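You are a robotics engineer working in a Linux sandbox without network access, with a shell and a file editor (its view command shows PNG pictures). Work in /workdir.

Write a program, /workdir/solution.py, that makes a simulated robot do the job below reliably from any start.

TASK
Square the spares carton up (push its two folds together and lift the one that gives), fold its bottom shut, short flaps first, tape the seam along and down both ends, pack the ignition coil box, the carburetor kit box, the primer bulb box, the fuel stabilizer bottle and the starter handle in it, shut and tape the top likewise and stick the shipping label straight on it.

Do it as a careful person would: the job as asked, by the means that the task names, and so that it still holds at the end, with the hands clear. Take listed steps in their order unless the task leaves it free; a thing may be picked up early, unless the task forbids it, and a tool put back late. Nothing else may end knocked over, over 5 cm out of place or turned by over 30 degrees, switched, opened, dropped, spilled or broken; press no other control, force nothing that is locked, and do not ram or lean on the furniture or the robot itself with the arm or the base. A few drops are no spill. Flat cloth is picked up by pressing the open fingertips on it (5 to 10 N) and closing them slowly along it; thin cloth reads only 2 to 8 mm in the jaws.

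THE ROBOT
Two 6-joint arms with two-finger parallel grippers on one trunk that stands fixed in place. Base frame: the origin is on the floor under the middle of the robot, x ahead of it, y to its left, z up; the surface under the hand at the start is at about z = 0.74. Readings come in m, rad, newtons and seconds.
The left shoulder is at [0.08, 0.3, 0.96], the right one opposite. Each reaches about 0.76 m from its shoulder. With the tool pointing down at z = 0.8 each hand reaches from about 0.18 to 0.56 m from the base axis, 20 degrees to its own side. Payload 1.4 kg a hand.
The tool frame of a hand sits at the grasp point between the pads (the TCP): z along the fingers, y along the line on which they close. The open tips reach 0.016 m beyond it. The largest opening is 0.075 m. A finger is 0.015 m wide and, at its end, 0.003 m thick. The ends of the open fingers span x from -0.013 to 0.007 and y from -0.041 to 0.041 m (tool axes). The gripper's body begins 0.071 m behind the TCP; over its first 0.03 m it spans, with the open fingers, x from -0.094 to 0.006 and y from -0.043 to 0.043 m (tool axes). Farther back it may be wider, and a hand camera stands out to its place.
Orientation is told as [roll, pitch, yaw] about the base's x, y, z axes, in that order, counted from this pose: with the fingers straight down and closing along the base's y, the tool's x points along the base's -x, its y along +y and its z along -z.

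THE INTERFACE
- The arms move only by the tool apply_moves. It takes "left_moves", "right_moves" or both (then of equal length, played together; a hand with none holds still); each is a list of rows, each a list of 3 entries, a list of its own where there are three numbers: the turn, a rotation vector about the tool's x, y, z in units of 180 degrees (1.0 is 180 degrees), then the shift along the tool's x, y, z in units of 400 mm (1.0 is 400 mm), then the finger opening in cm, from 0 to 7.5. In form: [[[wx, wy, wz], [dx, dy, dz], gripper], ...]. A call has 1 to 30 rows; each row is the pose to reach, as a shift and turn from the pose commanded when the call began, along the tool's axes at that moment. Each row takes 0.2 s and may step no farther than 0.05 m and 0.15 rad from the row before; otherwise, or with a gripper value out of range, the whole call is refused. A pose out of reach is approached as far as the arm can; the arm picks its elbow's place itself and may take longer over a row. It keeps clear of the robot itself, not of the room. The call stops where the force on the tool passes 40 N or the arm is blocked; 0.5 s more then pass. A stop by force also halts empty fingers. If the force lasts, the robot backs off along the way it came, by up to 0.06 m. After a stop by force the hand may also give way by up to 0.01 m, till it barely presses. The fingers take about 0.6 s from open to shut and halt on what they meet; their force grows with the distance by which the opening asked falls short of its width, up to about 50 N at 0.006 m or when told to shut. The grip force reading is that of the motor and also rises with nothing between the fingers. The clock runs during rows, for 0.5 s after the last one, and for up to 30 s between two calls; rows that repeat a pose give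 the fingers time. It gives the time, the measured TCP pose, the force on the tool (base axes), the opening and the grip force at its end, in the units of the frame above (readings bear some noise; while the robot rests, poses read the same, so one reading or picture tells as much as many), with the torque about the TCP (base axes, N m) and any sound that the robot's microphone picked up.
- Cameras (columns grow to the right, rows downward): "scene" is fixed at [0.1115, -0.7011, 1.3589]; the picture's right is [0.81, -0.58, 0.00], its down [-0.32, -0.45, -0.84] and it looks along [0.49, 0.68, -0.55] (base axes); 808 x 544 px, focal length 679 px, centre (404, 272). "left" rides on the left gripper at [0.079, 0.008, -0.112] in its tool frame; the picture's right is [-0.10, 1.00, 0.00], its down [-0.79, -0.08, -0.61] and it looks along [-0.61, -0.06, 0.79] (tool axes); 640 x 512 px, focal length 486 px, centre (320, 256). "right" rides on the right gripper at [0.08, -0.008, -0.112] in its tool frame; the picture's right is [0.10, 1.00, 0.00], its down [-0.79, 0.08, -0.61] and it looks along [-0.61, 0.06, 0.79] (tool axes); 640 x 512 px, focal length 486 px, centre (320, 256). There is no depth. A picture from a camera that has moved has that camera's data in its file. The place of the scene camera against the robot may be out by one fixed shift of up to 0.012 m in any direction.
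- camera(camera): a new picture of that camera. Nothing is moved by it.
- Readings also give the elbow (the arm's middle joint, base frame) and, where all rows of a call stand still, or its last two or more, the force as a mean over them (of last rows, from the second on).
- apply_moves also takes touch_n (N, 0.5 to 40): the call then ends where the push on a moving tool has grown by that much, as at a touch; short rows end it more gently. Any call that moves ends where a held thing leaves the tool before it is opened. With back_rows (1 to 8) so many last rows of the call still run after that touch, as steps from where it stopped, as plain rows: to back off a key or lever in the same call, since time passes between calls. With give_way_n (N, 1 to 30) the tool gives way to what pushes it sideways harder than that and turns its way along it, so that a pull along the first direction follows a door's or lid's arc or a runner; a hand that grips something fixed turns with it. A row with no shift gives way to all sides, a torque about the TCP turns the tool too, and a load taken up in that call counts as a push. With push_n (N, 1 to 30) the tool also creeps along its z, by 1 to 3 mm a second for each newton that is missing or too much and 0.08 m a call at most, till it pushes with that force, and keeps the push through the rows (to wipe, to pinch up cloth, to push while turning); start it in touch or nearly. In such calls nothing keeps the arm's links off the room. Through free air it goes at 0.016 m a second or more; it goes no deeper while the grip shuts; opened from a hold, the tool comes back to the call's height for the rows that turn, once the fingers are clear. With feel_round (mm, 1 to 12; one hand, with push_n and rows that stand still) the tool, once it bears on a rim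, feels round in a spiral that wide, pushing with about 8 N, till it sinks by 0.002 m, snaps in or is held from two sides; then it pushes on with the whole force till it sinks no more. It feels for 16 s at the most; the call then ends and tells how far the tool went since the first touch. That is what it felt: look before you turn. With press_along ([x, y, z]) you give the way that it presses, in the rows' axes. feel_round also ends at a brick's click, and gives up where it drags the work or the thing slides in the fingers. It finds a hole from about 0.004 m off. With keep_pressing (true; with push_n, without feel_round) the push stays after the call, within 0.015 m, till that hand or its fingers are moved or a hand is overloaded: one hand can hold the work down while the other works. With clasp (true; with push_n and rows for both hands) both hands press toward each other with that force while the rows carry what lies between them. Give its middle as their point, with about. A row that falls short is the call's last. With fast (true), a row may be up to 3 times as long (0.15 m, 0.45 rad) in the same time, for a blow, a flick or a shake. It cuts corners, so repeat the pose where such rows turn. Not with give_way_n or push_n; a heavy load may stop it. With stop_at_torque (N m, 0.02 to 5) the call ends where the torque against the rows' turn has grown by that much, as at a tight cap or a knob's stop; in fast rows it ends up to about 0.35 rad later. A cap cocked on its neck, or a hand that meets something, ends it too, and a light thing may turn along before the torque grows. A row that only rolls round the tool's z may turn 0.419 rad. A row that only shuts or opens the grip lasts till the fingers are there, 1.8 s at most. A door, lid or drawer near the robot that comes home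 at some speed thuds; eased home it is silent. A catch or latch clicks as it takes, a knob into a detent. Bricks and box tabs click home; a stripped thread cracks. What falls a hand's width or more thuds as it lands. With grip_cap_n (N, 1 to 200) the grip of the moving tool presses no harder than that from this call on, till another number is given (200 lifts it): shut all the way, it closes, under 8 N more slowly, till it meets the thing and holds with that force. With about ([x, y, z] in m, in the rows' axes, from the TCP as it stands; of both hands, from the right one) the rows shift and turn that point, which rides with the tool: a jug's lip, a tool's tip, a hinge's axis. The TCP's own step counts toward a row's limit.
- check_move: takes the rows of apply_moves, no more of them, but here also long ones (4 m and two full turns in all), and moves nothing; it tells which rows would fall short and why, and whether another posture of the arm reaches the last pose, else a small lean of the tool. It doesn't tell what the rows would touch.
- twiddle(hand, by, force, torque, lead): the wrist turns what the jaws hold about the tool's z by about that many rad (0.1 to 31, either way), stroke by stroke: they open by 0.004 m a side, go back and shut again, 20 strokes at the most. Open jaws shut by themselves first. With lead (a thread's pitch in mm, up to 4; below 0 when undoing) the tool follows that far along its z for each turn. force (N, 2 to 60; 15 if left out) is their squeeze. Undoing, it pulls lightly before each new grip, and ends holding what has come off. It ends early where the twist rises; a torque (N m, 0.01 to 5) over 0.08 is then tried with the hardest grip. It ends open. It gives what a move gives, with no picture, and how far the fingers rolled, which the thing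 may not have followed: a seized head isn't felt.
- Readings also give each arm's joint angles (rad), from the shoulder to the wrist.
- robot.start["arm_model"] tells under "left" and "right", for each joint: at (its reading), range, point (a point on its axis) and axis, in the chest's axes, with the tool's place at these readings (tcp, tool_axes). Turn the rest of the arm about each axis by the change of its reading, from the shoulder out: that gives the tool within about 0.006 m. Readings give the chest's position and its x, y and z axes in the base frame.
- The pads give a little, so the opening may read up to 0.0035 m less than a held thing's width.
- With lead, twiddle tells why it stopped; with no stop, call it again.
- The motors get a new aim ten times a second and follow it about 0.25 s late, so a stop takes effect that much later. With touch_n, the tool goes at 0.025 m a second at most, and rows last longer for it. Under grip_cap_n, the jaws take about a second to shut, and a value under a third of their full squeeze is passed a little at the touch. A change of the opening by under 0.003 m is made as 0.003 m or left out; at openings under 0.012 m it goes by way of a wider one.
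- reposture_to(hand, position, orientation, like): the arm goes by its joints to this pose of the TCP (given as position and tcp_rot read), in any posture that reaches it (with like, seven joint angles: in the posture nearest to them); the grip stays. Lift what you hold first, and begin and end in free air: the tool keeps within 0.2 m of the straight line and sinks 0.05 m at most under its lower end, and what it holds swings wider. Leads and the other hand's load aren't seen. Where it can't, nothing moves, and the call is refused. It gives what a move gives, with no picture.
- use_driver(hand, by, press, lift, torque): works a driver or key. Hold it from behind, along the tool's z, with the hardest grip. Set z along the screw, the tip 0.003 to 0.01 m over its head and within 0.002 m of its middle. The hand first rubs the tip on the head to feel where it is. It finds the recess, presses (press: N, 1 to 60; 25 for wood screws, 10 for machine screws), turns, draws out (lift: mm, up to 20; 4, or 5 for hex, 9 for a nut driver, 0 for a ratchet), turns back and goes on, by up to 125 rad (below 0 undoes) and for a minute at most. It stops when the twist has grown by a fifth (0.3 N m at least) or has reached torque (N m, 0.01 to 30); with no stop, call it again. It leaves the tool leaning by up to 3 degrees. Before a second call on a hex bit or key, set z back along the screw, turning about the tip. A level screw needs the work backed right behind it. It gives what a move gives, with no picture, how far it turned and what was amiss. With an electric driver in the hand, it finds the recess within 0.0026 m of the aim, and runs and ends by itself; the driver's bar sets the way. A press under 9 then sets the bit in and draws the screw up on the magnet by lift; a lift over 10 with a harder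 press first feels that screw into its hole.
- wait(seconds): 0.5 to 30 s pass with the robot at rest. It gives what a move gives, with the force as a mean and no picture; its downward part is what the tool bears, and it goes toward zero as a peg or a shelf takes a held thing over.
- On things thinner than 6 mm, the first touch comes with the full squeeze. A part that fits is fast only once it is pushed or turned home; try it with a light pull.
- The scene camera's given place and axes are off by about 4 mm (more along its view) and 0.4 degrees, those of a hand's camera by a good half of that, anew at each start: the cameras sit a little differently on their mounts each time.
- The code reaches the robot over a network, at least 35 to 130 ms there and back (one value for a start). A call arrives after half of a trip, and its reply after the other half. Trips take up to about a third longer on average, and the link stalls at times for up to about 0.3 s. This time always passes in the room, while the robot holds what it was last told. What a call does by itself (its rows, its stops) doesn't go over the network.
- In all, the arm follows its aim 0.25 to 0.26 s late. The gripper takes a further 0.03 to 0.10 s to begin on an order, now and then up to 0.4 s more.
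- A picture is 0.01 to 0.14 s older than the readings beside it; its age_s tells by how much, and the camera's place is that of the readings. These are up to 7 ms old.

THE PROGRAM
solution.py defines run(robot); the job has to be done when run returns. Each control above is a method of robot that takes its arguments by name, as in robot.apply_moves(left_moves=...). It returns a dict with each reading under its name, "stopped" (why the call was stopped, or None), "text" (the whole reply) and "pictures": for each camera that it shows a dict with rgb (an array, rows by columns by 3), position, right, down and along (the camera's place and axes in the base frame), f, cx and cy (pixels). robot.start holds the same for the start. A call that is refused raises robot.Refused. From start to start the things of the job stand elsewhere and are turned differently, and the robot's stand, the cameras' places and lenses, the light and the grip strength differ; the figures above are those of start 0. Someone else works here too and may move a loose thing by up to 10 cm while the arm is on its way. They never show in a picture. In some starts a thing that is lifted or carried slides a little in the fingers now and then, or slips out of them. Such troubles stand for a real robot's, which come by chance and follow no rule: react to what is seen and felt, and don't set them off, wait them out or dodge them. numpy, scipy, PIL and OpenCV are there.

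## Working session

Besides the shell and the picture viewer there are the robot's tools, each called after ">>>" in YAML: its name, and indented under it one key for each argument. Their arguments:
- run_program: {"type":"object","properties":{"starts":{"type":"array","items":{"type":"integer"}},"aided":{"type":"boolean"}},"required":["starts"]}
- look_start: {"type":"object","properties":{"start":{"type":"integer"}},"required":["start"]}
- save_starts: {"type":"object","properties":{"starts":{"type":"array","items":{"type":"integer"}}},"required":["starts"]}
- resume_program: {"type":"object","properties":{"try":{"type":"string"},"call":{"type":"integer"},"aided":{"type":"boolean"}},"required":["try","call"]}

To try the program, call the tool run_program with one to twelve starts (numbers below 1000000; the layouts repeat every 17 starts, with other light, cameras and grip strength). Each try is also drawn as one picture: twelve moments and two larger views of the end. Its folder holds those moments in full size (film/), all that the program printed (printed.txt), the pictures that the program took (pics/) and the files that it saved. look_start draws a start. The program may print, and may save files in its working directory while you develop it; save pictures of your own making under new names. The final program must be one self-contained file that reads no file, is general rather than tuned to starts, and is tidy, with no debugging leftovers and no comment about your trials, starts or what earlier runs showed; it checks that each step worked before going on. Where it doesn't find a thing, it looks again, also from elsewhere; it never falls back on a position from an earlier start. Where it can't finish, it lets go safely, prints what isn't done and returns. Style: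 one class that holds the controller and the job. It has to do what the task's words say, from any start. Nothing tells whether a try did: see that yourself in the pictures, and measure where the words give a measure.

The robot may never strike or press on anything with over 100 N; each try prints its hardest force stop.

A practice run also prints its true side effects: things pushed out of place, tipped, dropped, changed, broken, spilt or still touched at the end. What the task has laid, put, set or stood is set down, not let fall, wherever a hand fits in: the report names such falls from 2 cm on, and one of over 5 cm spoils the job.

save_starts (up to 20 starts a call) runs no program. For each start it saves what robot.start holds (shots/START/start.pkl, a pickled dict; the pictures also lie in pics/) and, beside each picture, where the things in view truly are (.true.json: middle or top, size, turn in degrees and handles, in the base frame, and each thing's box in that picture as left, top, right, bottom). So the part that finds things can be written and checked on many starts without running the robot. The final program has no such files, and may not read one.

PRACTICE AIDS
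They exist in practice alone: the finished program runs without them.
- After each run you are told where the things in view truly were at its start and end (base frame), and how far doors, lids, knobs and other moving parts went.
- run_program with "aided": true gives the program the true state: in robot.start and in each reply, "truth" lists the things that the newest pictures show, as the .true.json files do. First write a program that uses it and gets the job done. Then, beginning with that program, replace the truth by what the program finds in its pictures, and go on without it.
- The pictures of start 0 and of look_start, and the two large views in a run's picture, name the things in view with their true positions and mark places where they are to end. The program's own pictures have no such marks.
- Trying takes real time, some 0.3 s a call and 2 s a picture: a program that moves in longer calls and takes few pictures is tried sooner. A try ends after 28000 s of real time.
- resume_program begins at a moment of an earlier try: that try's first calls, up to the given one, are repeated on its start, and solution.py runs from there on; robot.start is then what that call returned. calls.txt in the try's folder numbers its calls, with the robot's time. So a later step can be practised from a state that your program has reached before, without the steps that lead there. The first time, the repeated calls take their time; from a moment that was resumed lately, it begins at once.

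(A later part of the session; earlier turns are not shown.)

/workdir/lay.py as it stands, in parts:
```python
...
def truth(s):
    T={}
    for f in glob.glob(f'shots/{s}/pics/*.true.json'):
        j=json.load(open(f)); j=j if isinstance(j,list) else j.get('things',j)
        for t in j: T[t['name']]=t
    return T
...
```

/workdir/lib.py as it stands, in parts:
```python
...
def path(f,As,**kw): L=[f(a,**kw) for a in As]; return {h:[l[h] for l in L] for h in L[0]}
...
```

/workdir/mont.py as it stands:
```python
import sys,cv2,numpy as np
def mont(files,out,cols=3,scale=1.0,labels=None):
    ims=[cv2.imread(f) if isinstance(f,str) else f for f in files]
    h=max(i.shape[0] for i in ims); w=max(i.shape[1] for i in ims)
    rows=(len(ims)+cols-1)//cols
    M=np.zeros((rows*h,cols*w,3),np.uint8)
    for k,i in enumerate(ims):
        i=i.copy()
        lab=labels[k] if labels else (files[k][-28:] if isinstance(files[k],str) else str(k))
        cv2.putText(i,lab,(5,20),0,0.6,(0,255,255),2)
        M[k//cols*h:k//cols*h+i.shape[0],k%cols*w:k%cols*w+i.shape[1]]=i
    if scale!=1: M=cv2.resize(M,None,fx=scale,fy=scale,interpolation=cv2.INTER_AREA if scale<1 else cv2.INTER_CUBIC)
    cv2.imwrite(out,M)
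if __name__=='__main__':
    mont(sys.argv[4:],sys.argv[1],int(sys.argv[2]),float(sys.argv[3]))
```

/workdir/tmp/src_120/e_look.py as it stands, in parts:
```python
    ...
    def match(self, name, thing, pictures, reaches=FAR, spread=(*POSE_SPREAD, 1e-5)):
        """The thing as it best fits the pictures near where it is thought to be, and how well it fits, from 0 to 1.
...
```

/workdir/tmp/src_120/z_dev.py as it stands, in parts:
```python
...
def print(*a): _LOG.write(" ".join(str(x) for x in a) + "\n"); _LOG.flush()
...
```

View /workdir/v/r120_label.png

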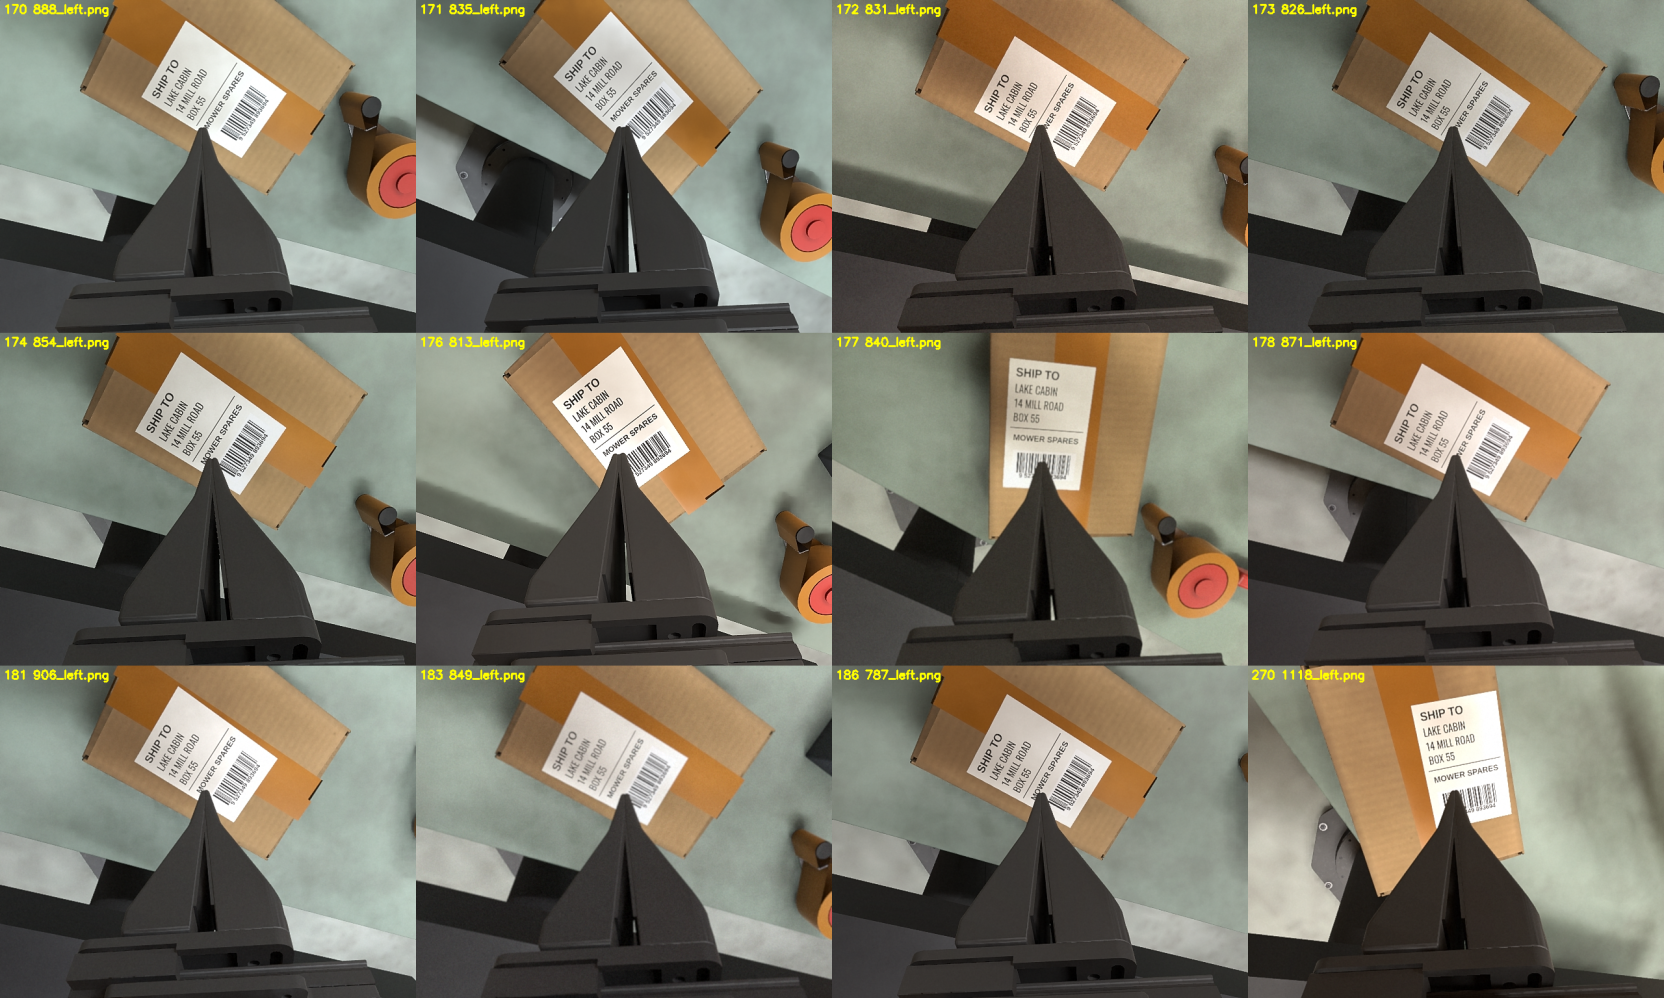

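View /workdir/v/r120_tape1.png

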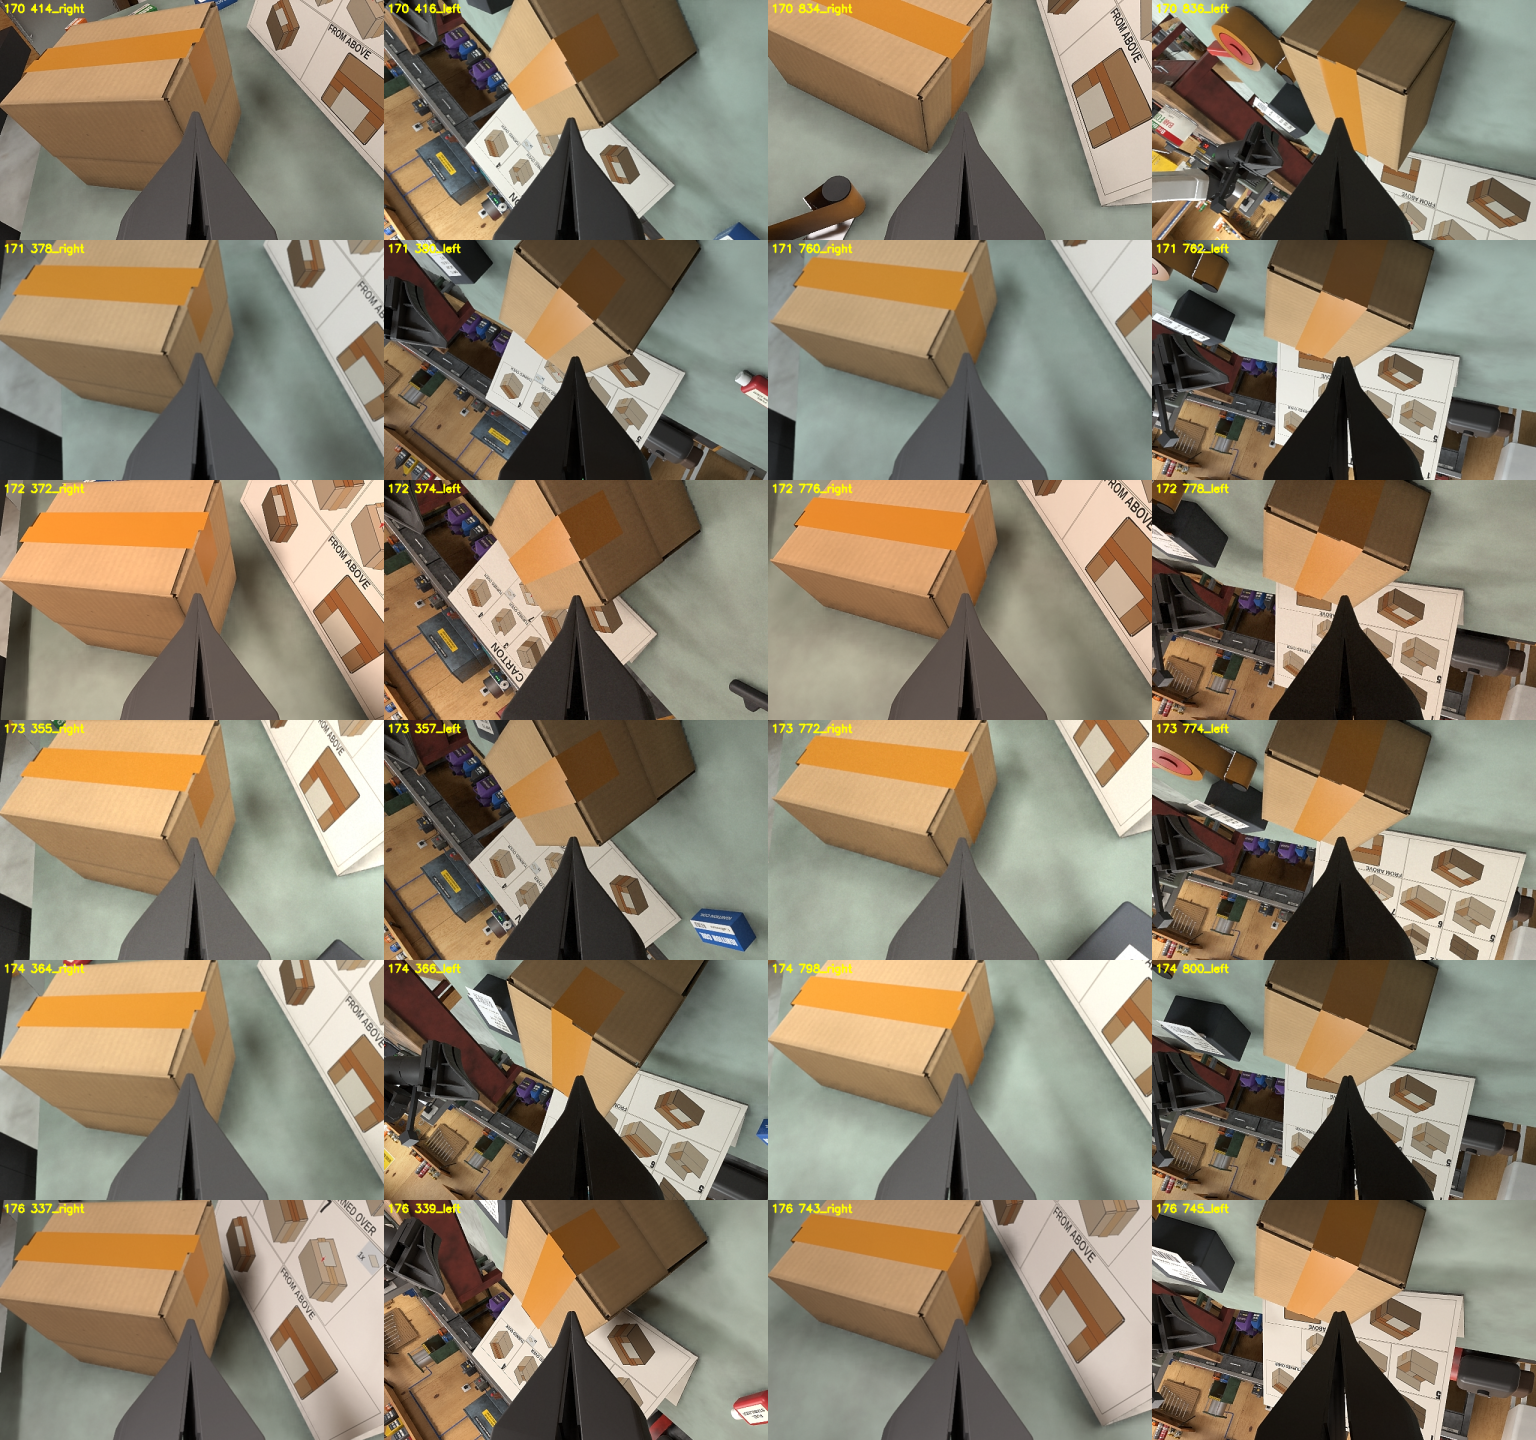

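View /workdir/v/r120_tape2.png

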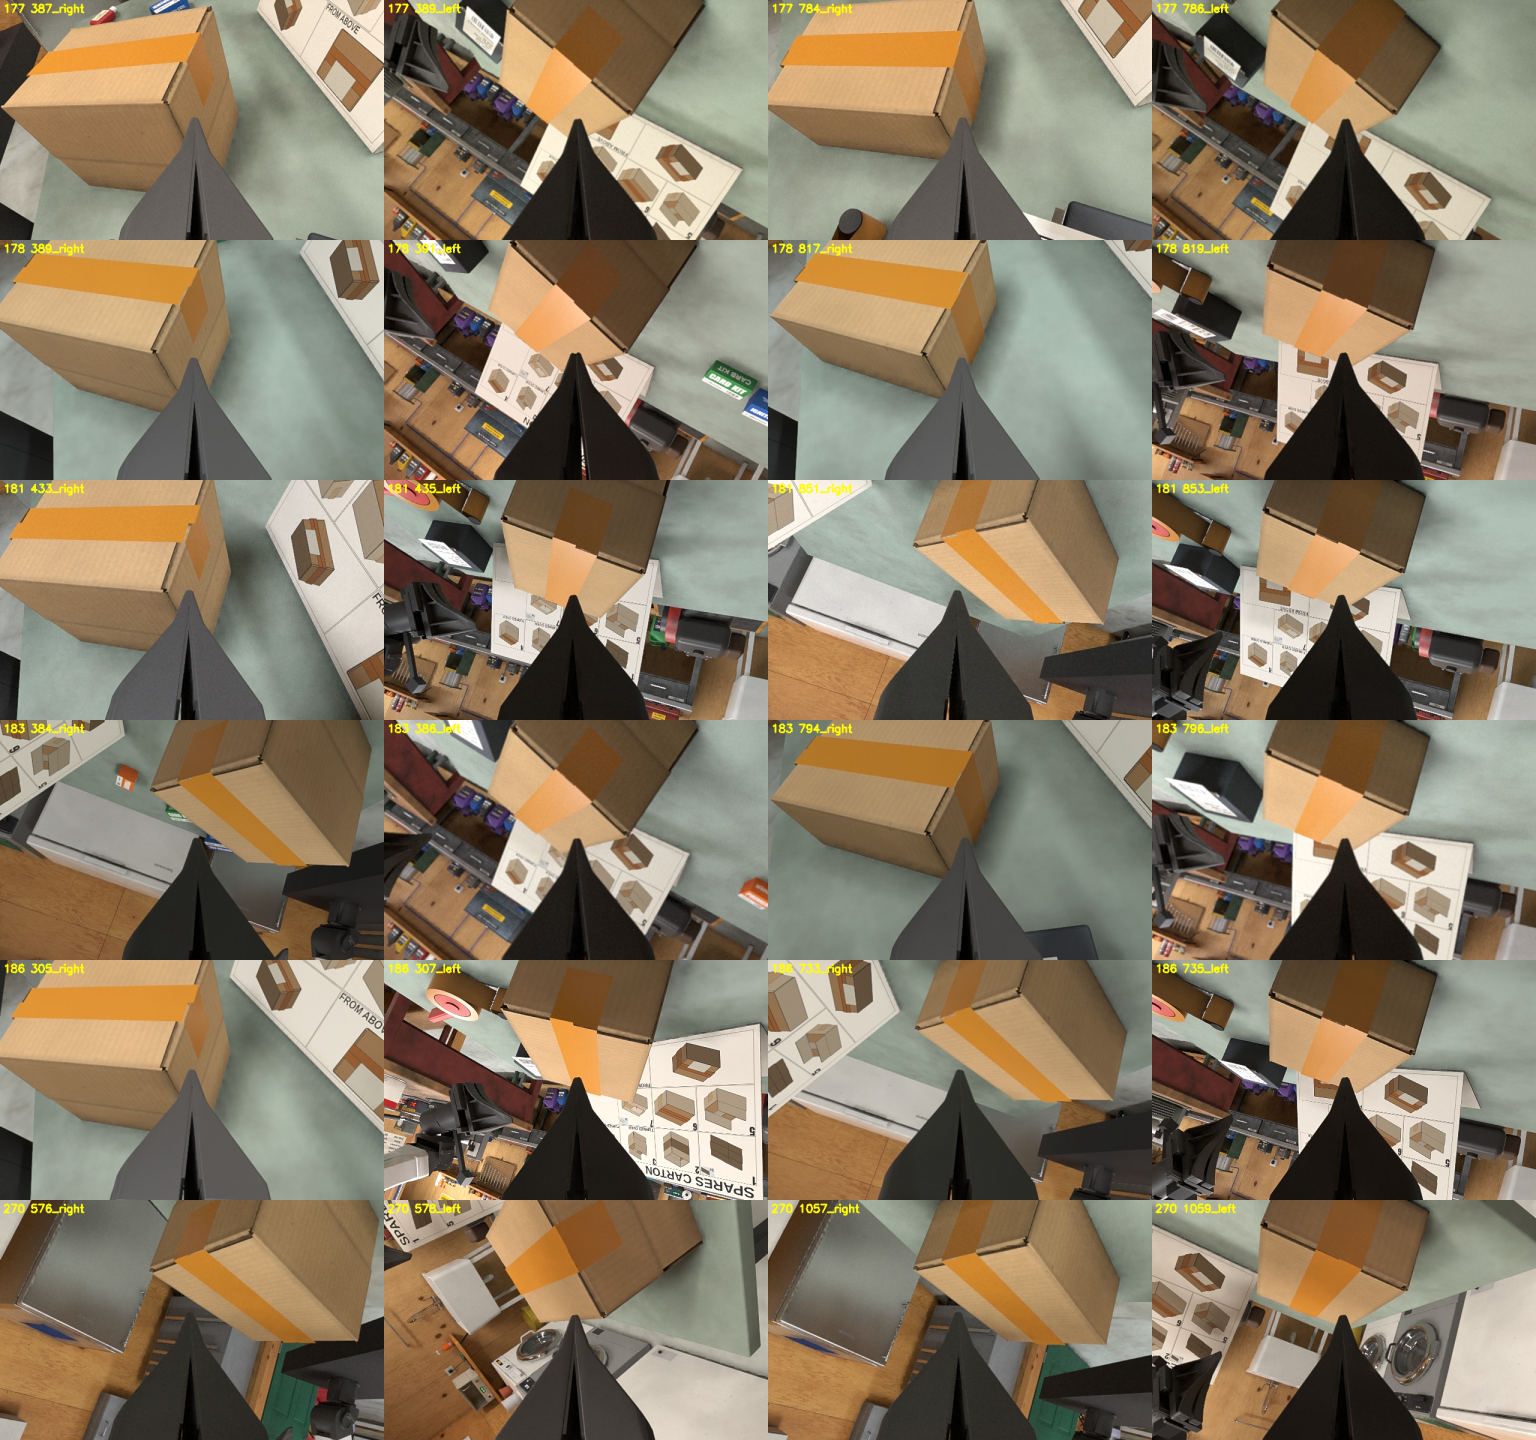

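View /workdir/v/r120_pack.png

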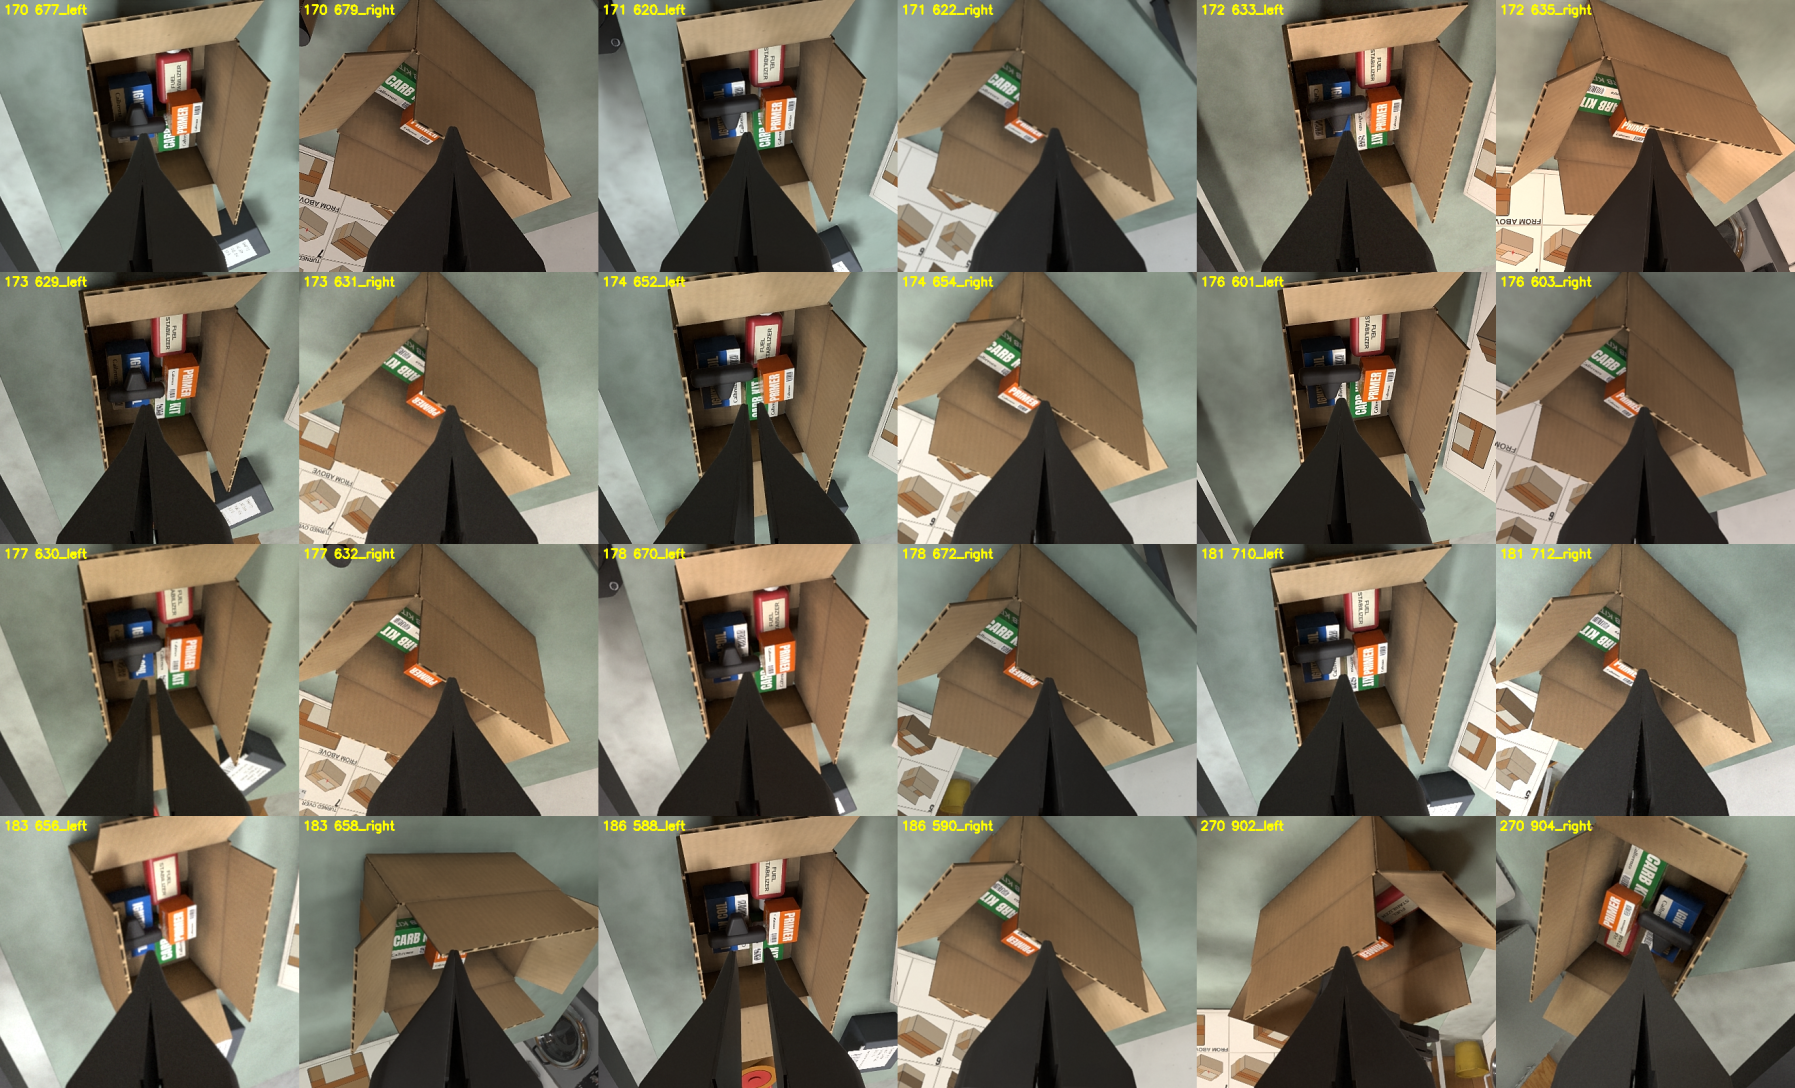

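```bash
cd /workdir && head -5 runs/120_start170/calls.txt; for d in runs/120_start*; do echo "== $d"; grep -i -E "stop|block|left the|refus" $d/calls.txt | cut -c1-170 | grep -v -i "touch" | head -12; done
```

```text
1 2.9 s apply_moves
2 8.2 s apply_moves
3 8.3 s camera
4 11.9 s apply_moves
5 12.0 s camera
== runs/120_start170
== runs/120_start171
== runs/120_start172
== runs/120_start173
== runs/120_start174
== runs/120_start176
== runs/120_start177
== runs/120_start178
== runs/120_start181
== runs/120_start183
== runs/120_start186
== runs/120_start270
```

View /workdir/runs/120_start270/film.png

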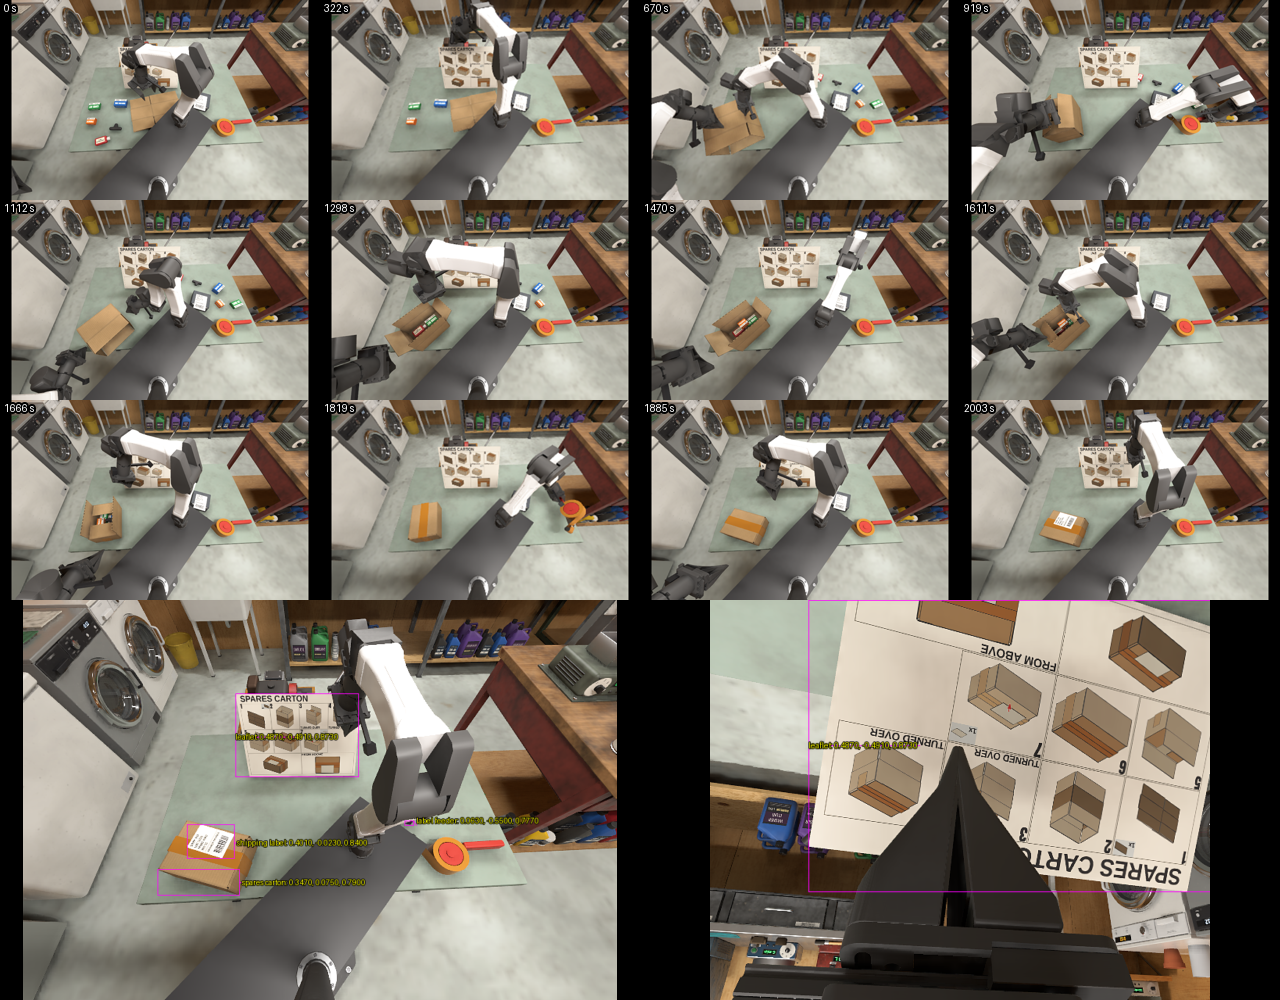

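```bash
cd /workdir && cat lay.py | head -30; python3 - <<'E'
import json,glob,numpy as np
end={170:((.358,-.3,85),(.557,-.328,-63)),171:((.353,-.374,89),(.576,-.45,-62)),172:((.31,-.426,88),(.457,-.377,-101)),173:((.403,-.346,91),(.572,-.326,-63)),174:((.284,-.387,92),(.52,-.363,-100)),176:((.292,-.407,89),(.465,-.328,-112)),177:((.337,-.323,100),(.558,-.301,-128)),178:((.389,-.461,86),(.549,-.422,-67)),181:((.414,-.42,82),(.623,-.467,-95)),183:((.289,-.425,86),(.491,-.3,-100)),186:((.407,-.426,94),None),270:(None,(.063,-.55,-157))}
import lay
for s,(g,f) in end.items():
    T=lay.truth(s%17)
    out=[]
    for n,e in (('red tape gun',g),('label feeder',f)):
        t=T.get(n)
        if t is None or e is None: out.append((n,'?',t)); continue
        out.append((n,e,t))
    print(s,str(out)[:420])
E
```

```text
import json,glob,cv2,numpy as np
def truth(s):
    T={}
    for f in glob.glob(f'shots/{s}/pics/*.true.json'):
        j=json.load(open(f)); j=j if isinstance(j,list) else j.get('things',j)
        for t in j: T[t['name']]=t
    return T
if __name__=='__main__':
  ims=[]
  for s in range(17):
    T=truth(s); im=np.full((300,400,3),255,'u1'); f=lambda p:(int(200-p[1]*300),int(280-p[0]*300))
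    def rect(c,sz,yaw,col,off=(0,0)):
        a=np.radians(yaw); R=np.array([[np.cos(a),-np.sin(a)],[np.sin(a),np.cos(a)]])
        P=[f(np.array(c[:2])+R@(np.array([x*sz[0]/2,y*sz[1]/2])+off)) for x,y in((1,1),(1,-1),(-1,-1),(-1,1))]; cv2.polylines(im,[np.array(P)],True,col,1,cv2.LINE_AA)
    rect((.05,0),(.22,.86),0,(150,150,150))
    for y in(.3,-.3): cv2.circle(im,f((.06,y)),int(.53*300),(220,220,220))
    cv2.circle(im,f((.41,-.02)),int(.13*300),(200,200,255))
    for n,t in T.items():
        if n=='spares carton': rect(t['centre'],(.36,.247),t['yaw'],(0,120,200),(.075,0)); rect(t['centre'],(.21,.096),t['yaw'],(0,120,200))
        elif 'carton' in n or 'size' not in t: continue
        elif 'gun' in n: rect(t['centre'],(.31,.12),t['yaw'],(0,0,255))
        else: rect(t['centre'],t['size'],t['yaw'],{'i':(255,0,0),'c':(0,160,0),'p':(0,140,255),'f':(0,0,200)}.get(n[0],(0,0,0)))
    c=json.load(open(glob.glob(f'shots/{s}/pics/*scene.json')[0]))
    cv2.putText(im,f"{s} cam {np.round(c['position'],2)}",(3,14),0,.45,(0,0,0)); ims.append(im)
  ims+=[ims[0]*0]*3; cv2.imwrite('v/a.png',np.vstack([np.hstack(ims[i:i+5]) for i in range(0,20,5)]))
170 [('red tape gun', '?', None), ('label feeder', '?', None)]
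171 [('red tape gun', (0.353, -0.374, 89), {'name': 'red tape gun', 'centre': [0.353, -0.379, 0.769], 'size': [0.307, 0.125, 0.058], 'yaw': 91.0, 'tilt': 0, 'foot_top_z': [0.74, 0.798], 'handles': [[0.372, -0.472, 0.769]]}), ('label feeder', '?', None)]
172 [('red tape gun', '?', None), ('label feeder', '?', None)]
173 [('red tape gun', '?', None), ('label feeder', '?', None)]
174 [('red tape gun', '?', None), ('label feeder', '?', None)]
176 [('red tape gun', '?', None), ('label feeder', '?', None)]
177 [('red tape gun', (0.337, -0.323, 100), {'name': 'red tape gun', 'centre': [0.336, -0.32, 0.769], 'size': [0.307, 0.125, 0.058], 'yaw': 102.0, 'tilt': 0, 'foot_top_z': [0.74, 0.798], 'handles': [[0.372, -0.408, 0.769]]}), ('label feeder', '?', None)]
178 [('red tape gun', '?', None), ('label feeder', '?', None)]
181 [('red tape gun', '?', None), ('label feeder', '?', None)]
183 [('red tape gun', (0.289, -0.425, 86), {'name': 'red tape gun', 'centre': [0.287, -0.431, 0.769], 'size': [0.307, 0.125, 0.058], 'yaw': 88.0, 'tilt': 0, 'foot_top_z': [0.74, 0.798], 'handles': [[0.302, -0.525, 0.769]]}), ('label feeder', (0.491, -0.3, -100), {'name': 'label feeder', 'centre': [0.491, -0.3, 0.777], 'size': [0.12, 0.118, 0.075], 'yaw': -100.0, 'tilt': 0, 'foot_top_z': [0.74, 0.815]})]
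186 [('red tape gun', '?', None), ('label feeder', '?', None)]
270 [('red tape gun', '?', None), ('label feeder', '?', None)]
```

```bash
cd /workdir && ls runs/120_start181/film | head -20 && python3 - <<'E'
import glob,cv2,os,re,numpy as np
from mont import mont
ims=[];lab=[]
for d in sorted(glob.glob('runs/120_start*'),key=lambda d:int(d.split('start')[1])):
    fs=sorted([f for f in glob.glob(d+'/film/*.png')+glob.glob(d+'/film/*.jpg') if re.match(r'\d',os.path.basename(f))],key=lambda f:float(re.match(r'[\d]+',os.path.basename(f)).group()))
    a,b=cv2.imread(fs[0]),cv2.imread(fs[-1])
    hsv=cv2.cvtColor(a,cv2.COLOR_BGR2HSV)
    m=((hsv[...,1]>130)&(hsv[...,2]>120)&((hsv[...,0]<22)|(hsv[...,0]>170))).astype('u1')
    cs,_=cv2.findContours(m,cv2.RETR_EXTERNAL,cv2.CHAIN_APPROX_NONE)
    cv2.drawContours(b,[c for c in cs if cv2.contourArea(c)>250],-1,(255,255,0),1)
    ims.append(b); lab.append(d.split('start')[1]+' '+os.path.basename(fs[-1]))
mont(ims,'v/r120_end.png',3,0.72,lab)
E
```

```text
00_0s.png
01_135s.png
02_315s.png
03_582s.png
04_772s.png
05_896s.png
06_1070s.png
07_1146s.png
08_1216s.png
09_1315s.png
10_1458s.png
11_1577s.png
```

View /workdir/v/r120_end.png

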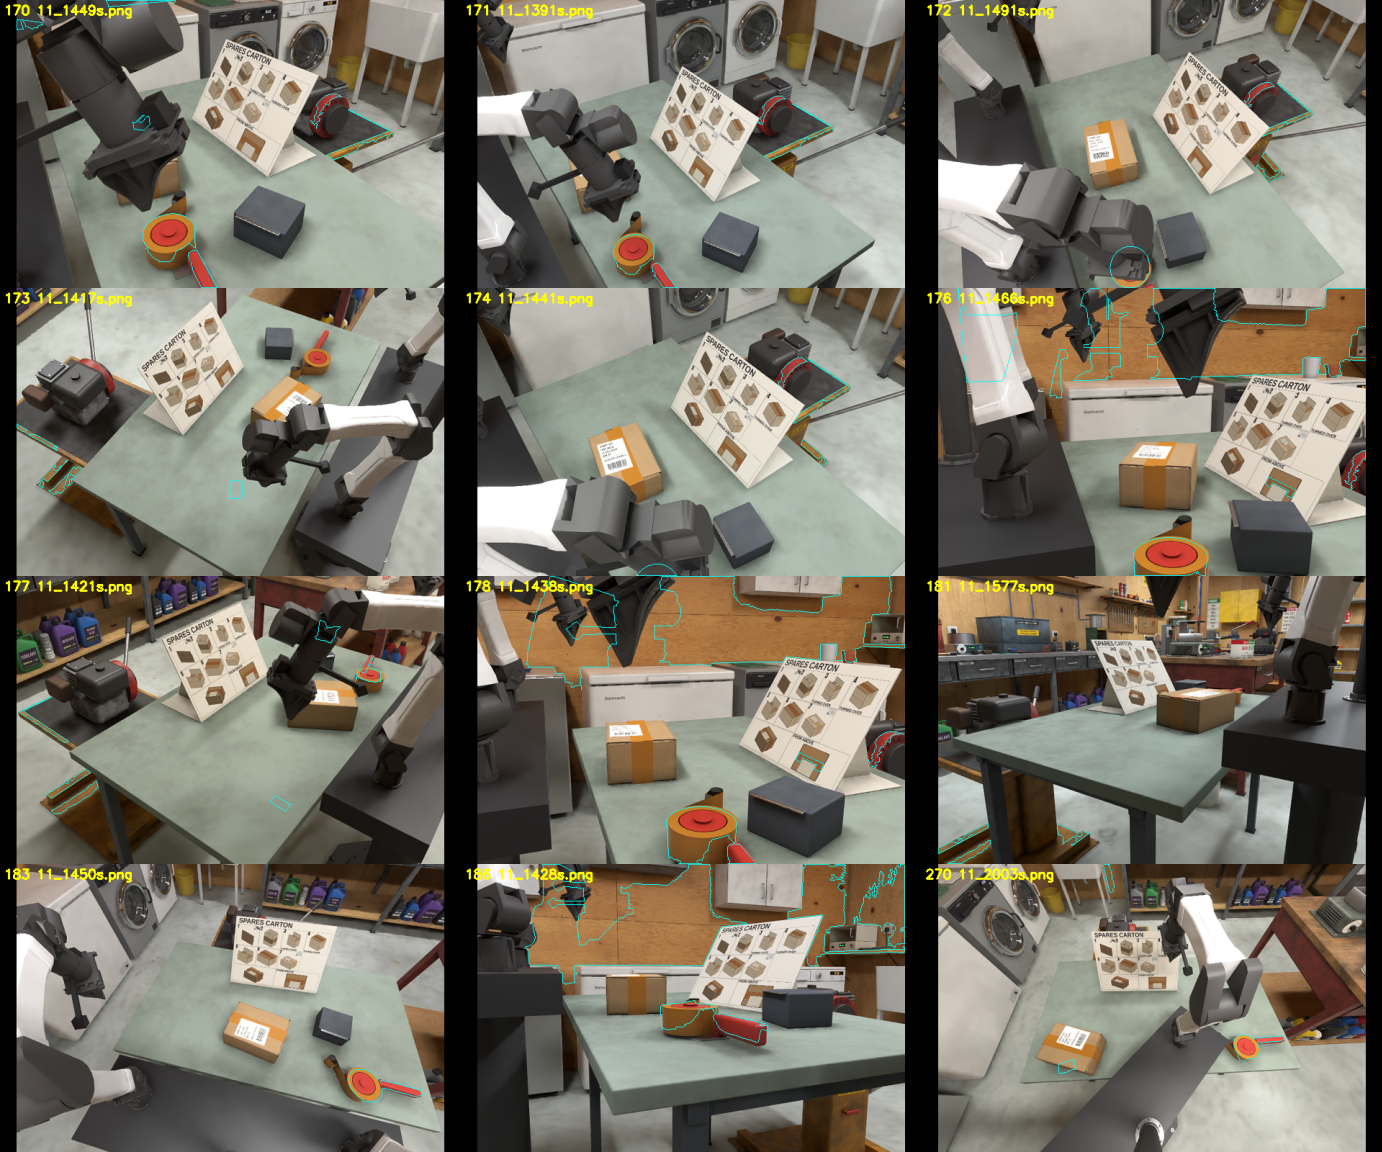

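```bash
cd /workdir; cmp solution.py tmp/final_120.py && echo "solution.py is the build that ran"; grep -n -E "open\(|pickle|np\.load|imread|imwrite|truth|#D|^class |^def run|^import|^from" solution.py; echo; grep -n "print(" solution.py; echo; grep -n -i -E "trial|start [0-9]|layout|earlier run|debug" solution.py | grep -v "lambda trial\|(trial\|trial)" | head; echo; grep -n "#" solution.py | head -40; sed -n 1,14p solution.py
```

```text
solution.py is the build that ran
2:import re
3:from collections import Counter
4:from functools import cache, reduce
5:from contextlib import suppress
6:from itertools import product
7:from types import SimpleNamespace
9:import cv2
10:import numpy as np
11:from scipy.sparse import csr_matrix
12:from scipy.sparse.csgraph import dijkstra
13:from scipy.spatial.transform import Rotation
718:class Packer:
2519:def run(robot):

2139:            print("The tape holds the flaps, but may have a gap.")
2491:                print("Trouble:", trouble)
2514:            print("Not done:", ", ".join(undone))


24:# The arms: which of the seven readings are real joints, how stiff they are (N m / rad), the lag that
25:# their friction leaves (rad) and how far they give beyond what their motors read (rad / N m).
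34:# ---------------------------------------------------------------- geometry
101:# ---------------------------------------------------------------- arms
218:# ---------------------------------------------------------------- the things of the job
225:# The torques (N m) that bend the long and the short flaps, and the stretches (degrees) and speeds in which the fold is lifted.
229:# The table, the robot's stand and its pole, as boxes.
234:# The tape gun as it lies on its side: x from the handle to the roller, z up from the table. The roller's middle is
235:# given as it sags when the gun is held by its handle.
248:# How far the roller goes down the ends and how near to an edge, how hard it presses, and how the gun's nose
249:# leads (degrees) at places along the seam.
261:# The spares in the order of packing: the size (the jaws close along y), the place on the carton's floor (along,
262:# across, up), and the stretch of x and the width at which to grip. What is tall goes to the middle, so that the
263:# short flaps can be creased down into the carton.
272:# The label's feeder has its front toward -y, and the label juts out over it. A label that is held droops by so many degrees.
294:# What the things look like: their parts, each with its colours. The first colour tells the thing from the others.
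309:# The ways in which things can rest on the table.
473:# ---------------------------------------------------------------- pictures
475:# A tint is log(red / green) + i log(blue / green). Colours: the hue, seen from the table's tint, and the
476:# strengths between which a pixel comes to count.
482:# How far off the arms, the scene camera and a thing's pose may be, and how far from a model edges are sought.
488:# Where the table is looked over: bearings and distances from each arm's column, the likeliest places first.
737:    # ------------------------------------------------------------ where the arms are
821:    # ------------------------------------------------------------ moving
913:    # ------------------------------------------------------------ keeping clear
1104:    # ------------------------------------------------------------ seeing
1414:    # ------------------------------------------------------------ handling things
1495:    # ------------------------------------------------------------ making room
1718:    # ------------------------------------------------------------ squaring the carton up
1827:    # ------------------------------------------------------------ the carton
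1925:    # ------------------------------------------------------------ the flaps
2058:    # ------------------------------------------------------------ taping
2255:    # ------------------------------------------------------------ packing
2278:    # ------------------------------------------------------------ the label
2451:    # ------------------------------------------------------------ the whole job
"""Squares a flat carton up, shuts and tapes its bottom, packs it, shuts and tapes its top and labels it."""
import re
from collections import Counter
from functools import cache, reduce
from contextlib import suppress
from itertools import product
from types import SimpleNamespace

import cv2
import numpy as np
from scipy.sparse import csr_matrix
from scipy.sparse.csgraph import dijkstra
from scipy.spatial.transform import Rotation
```

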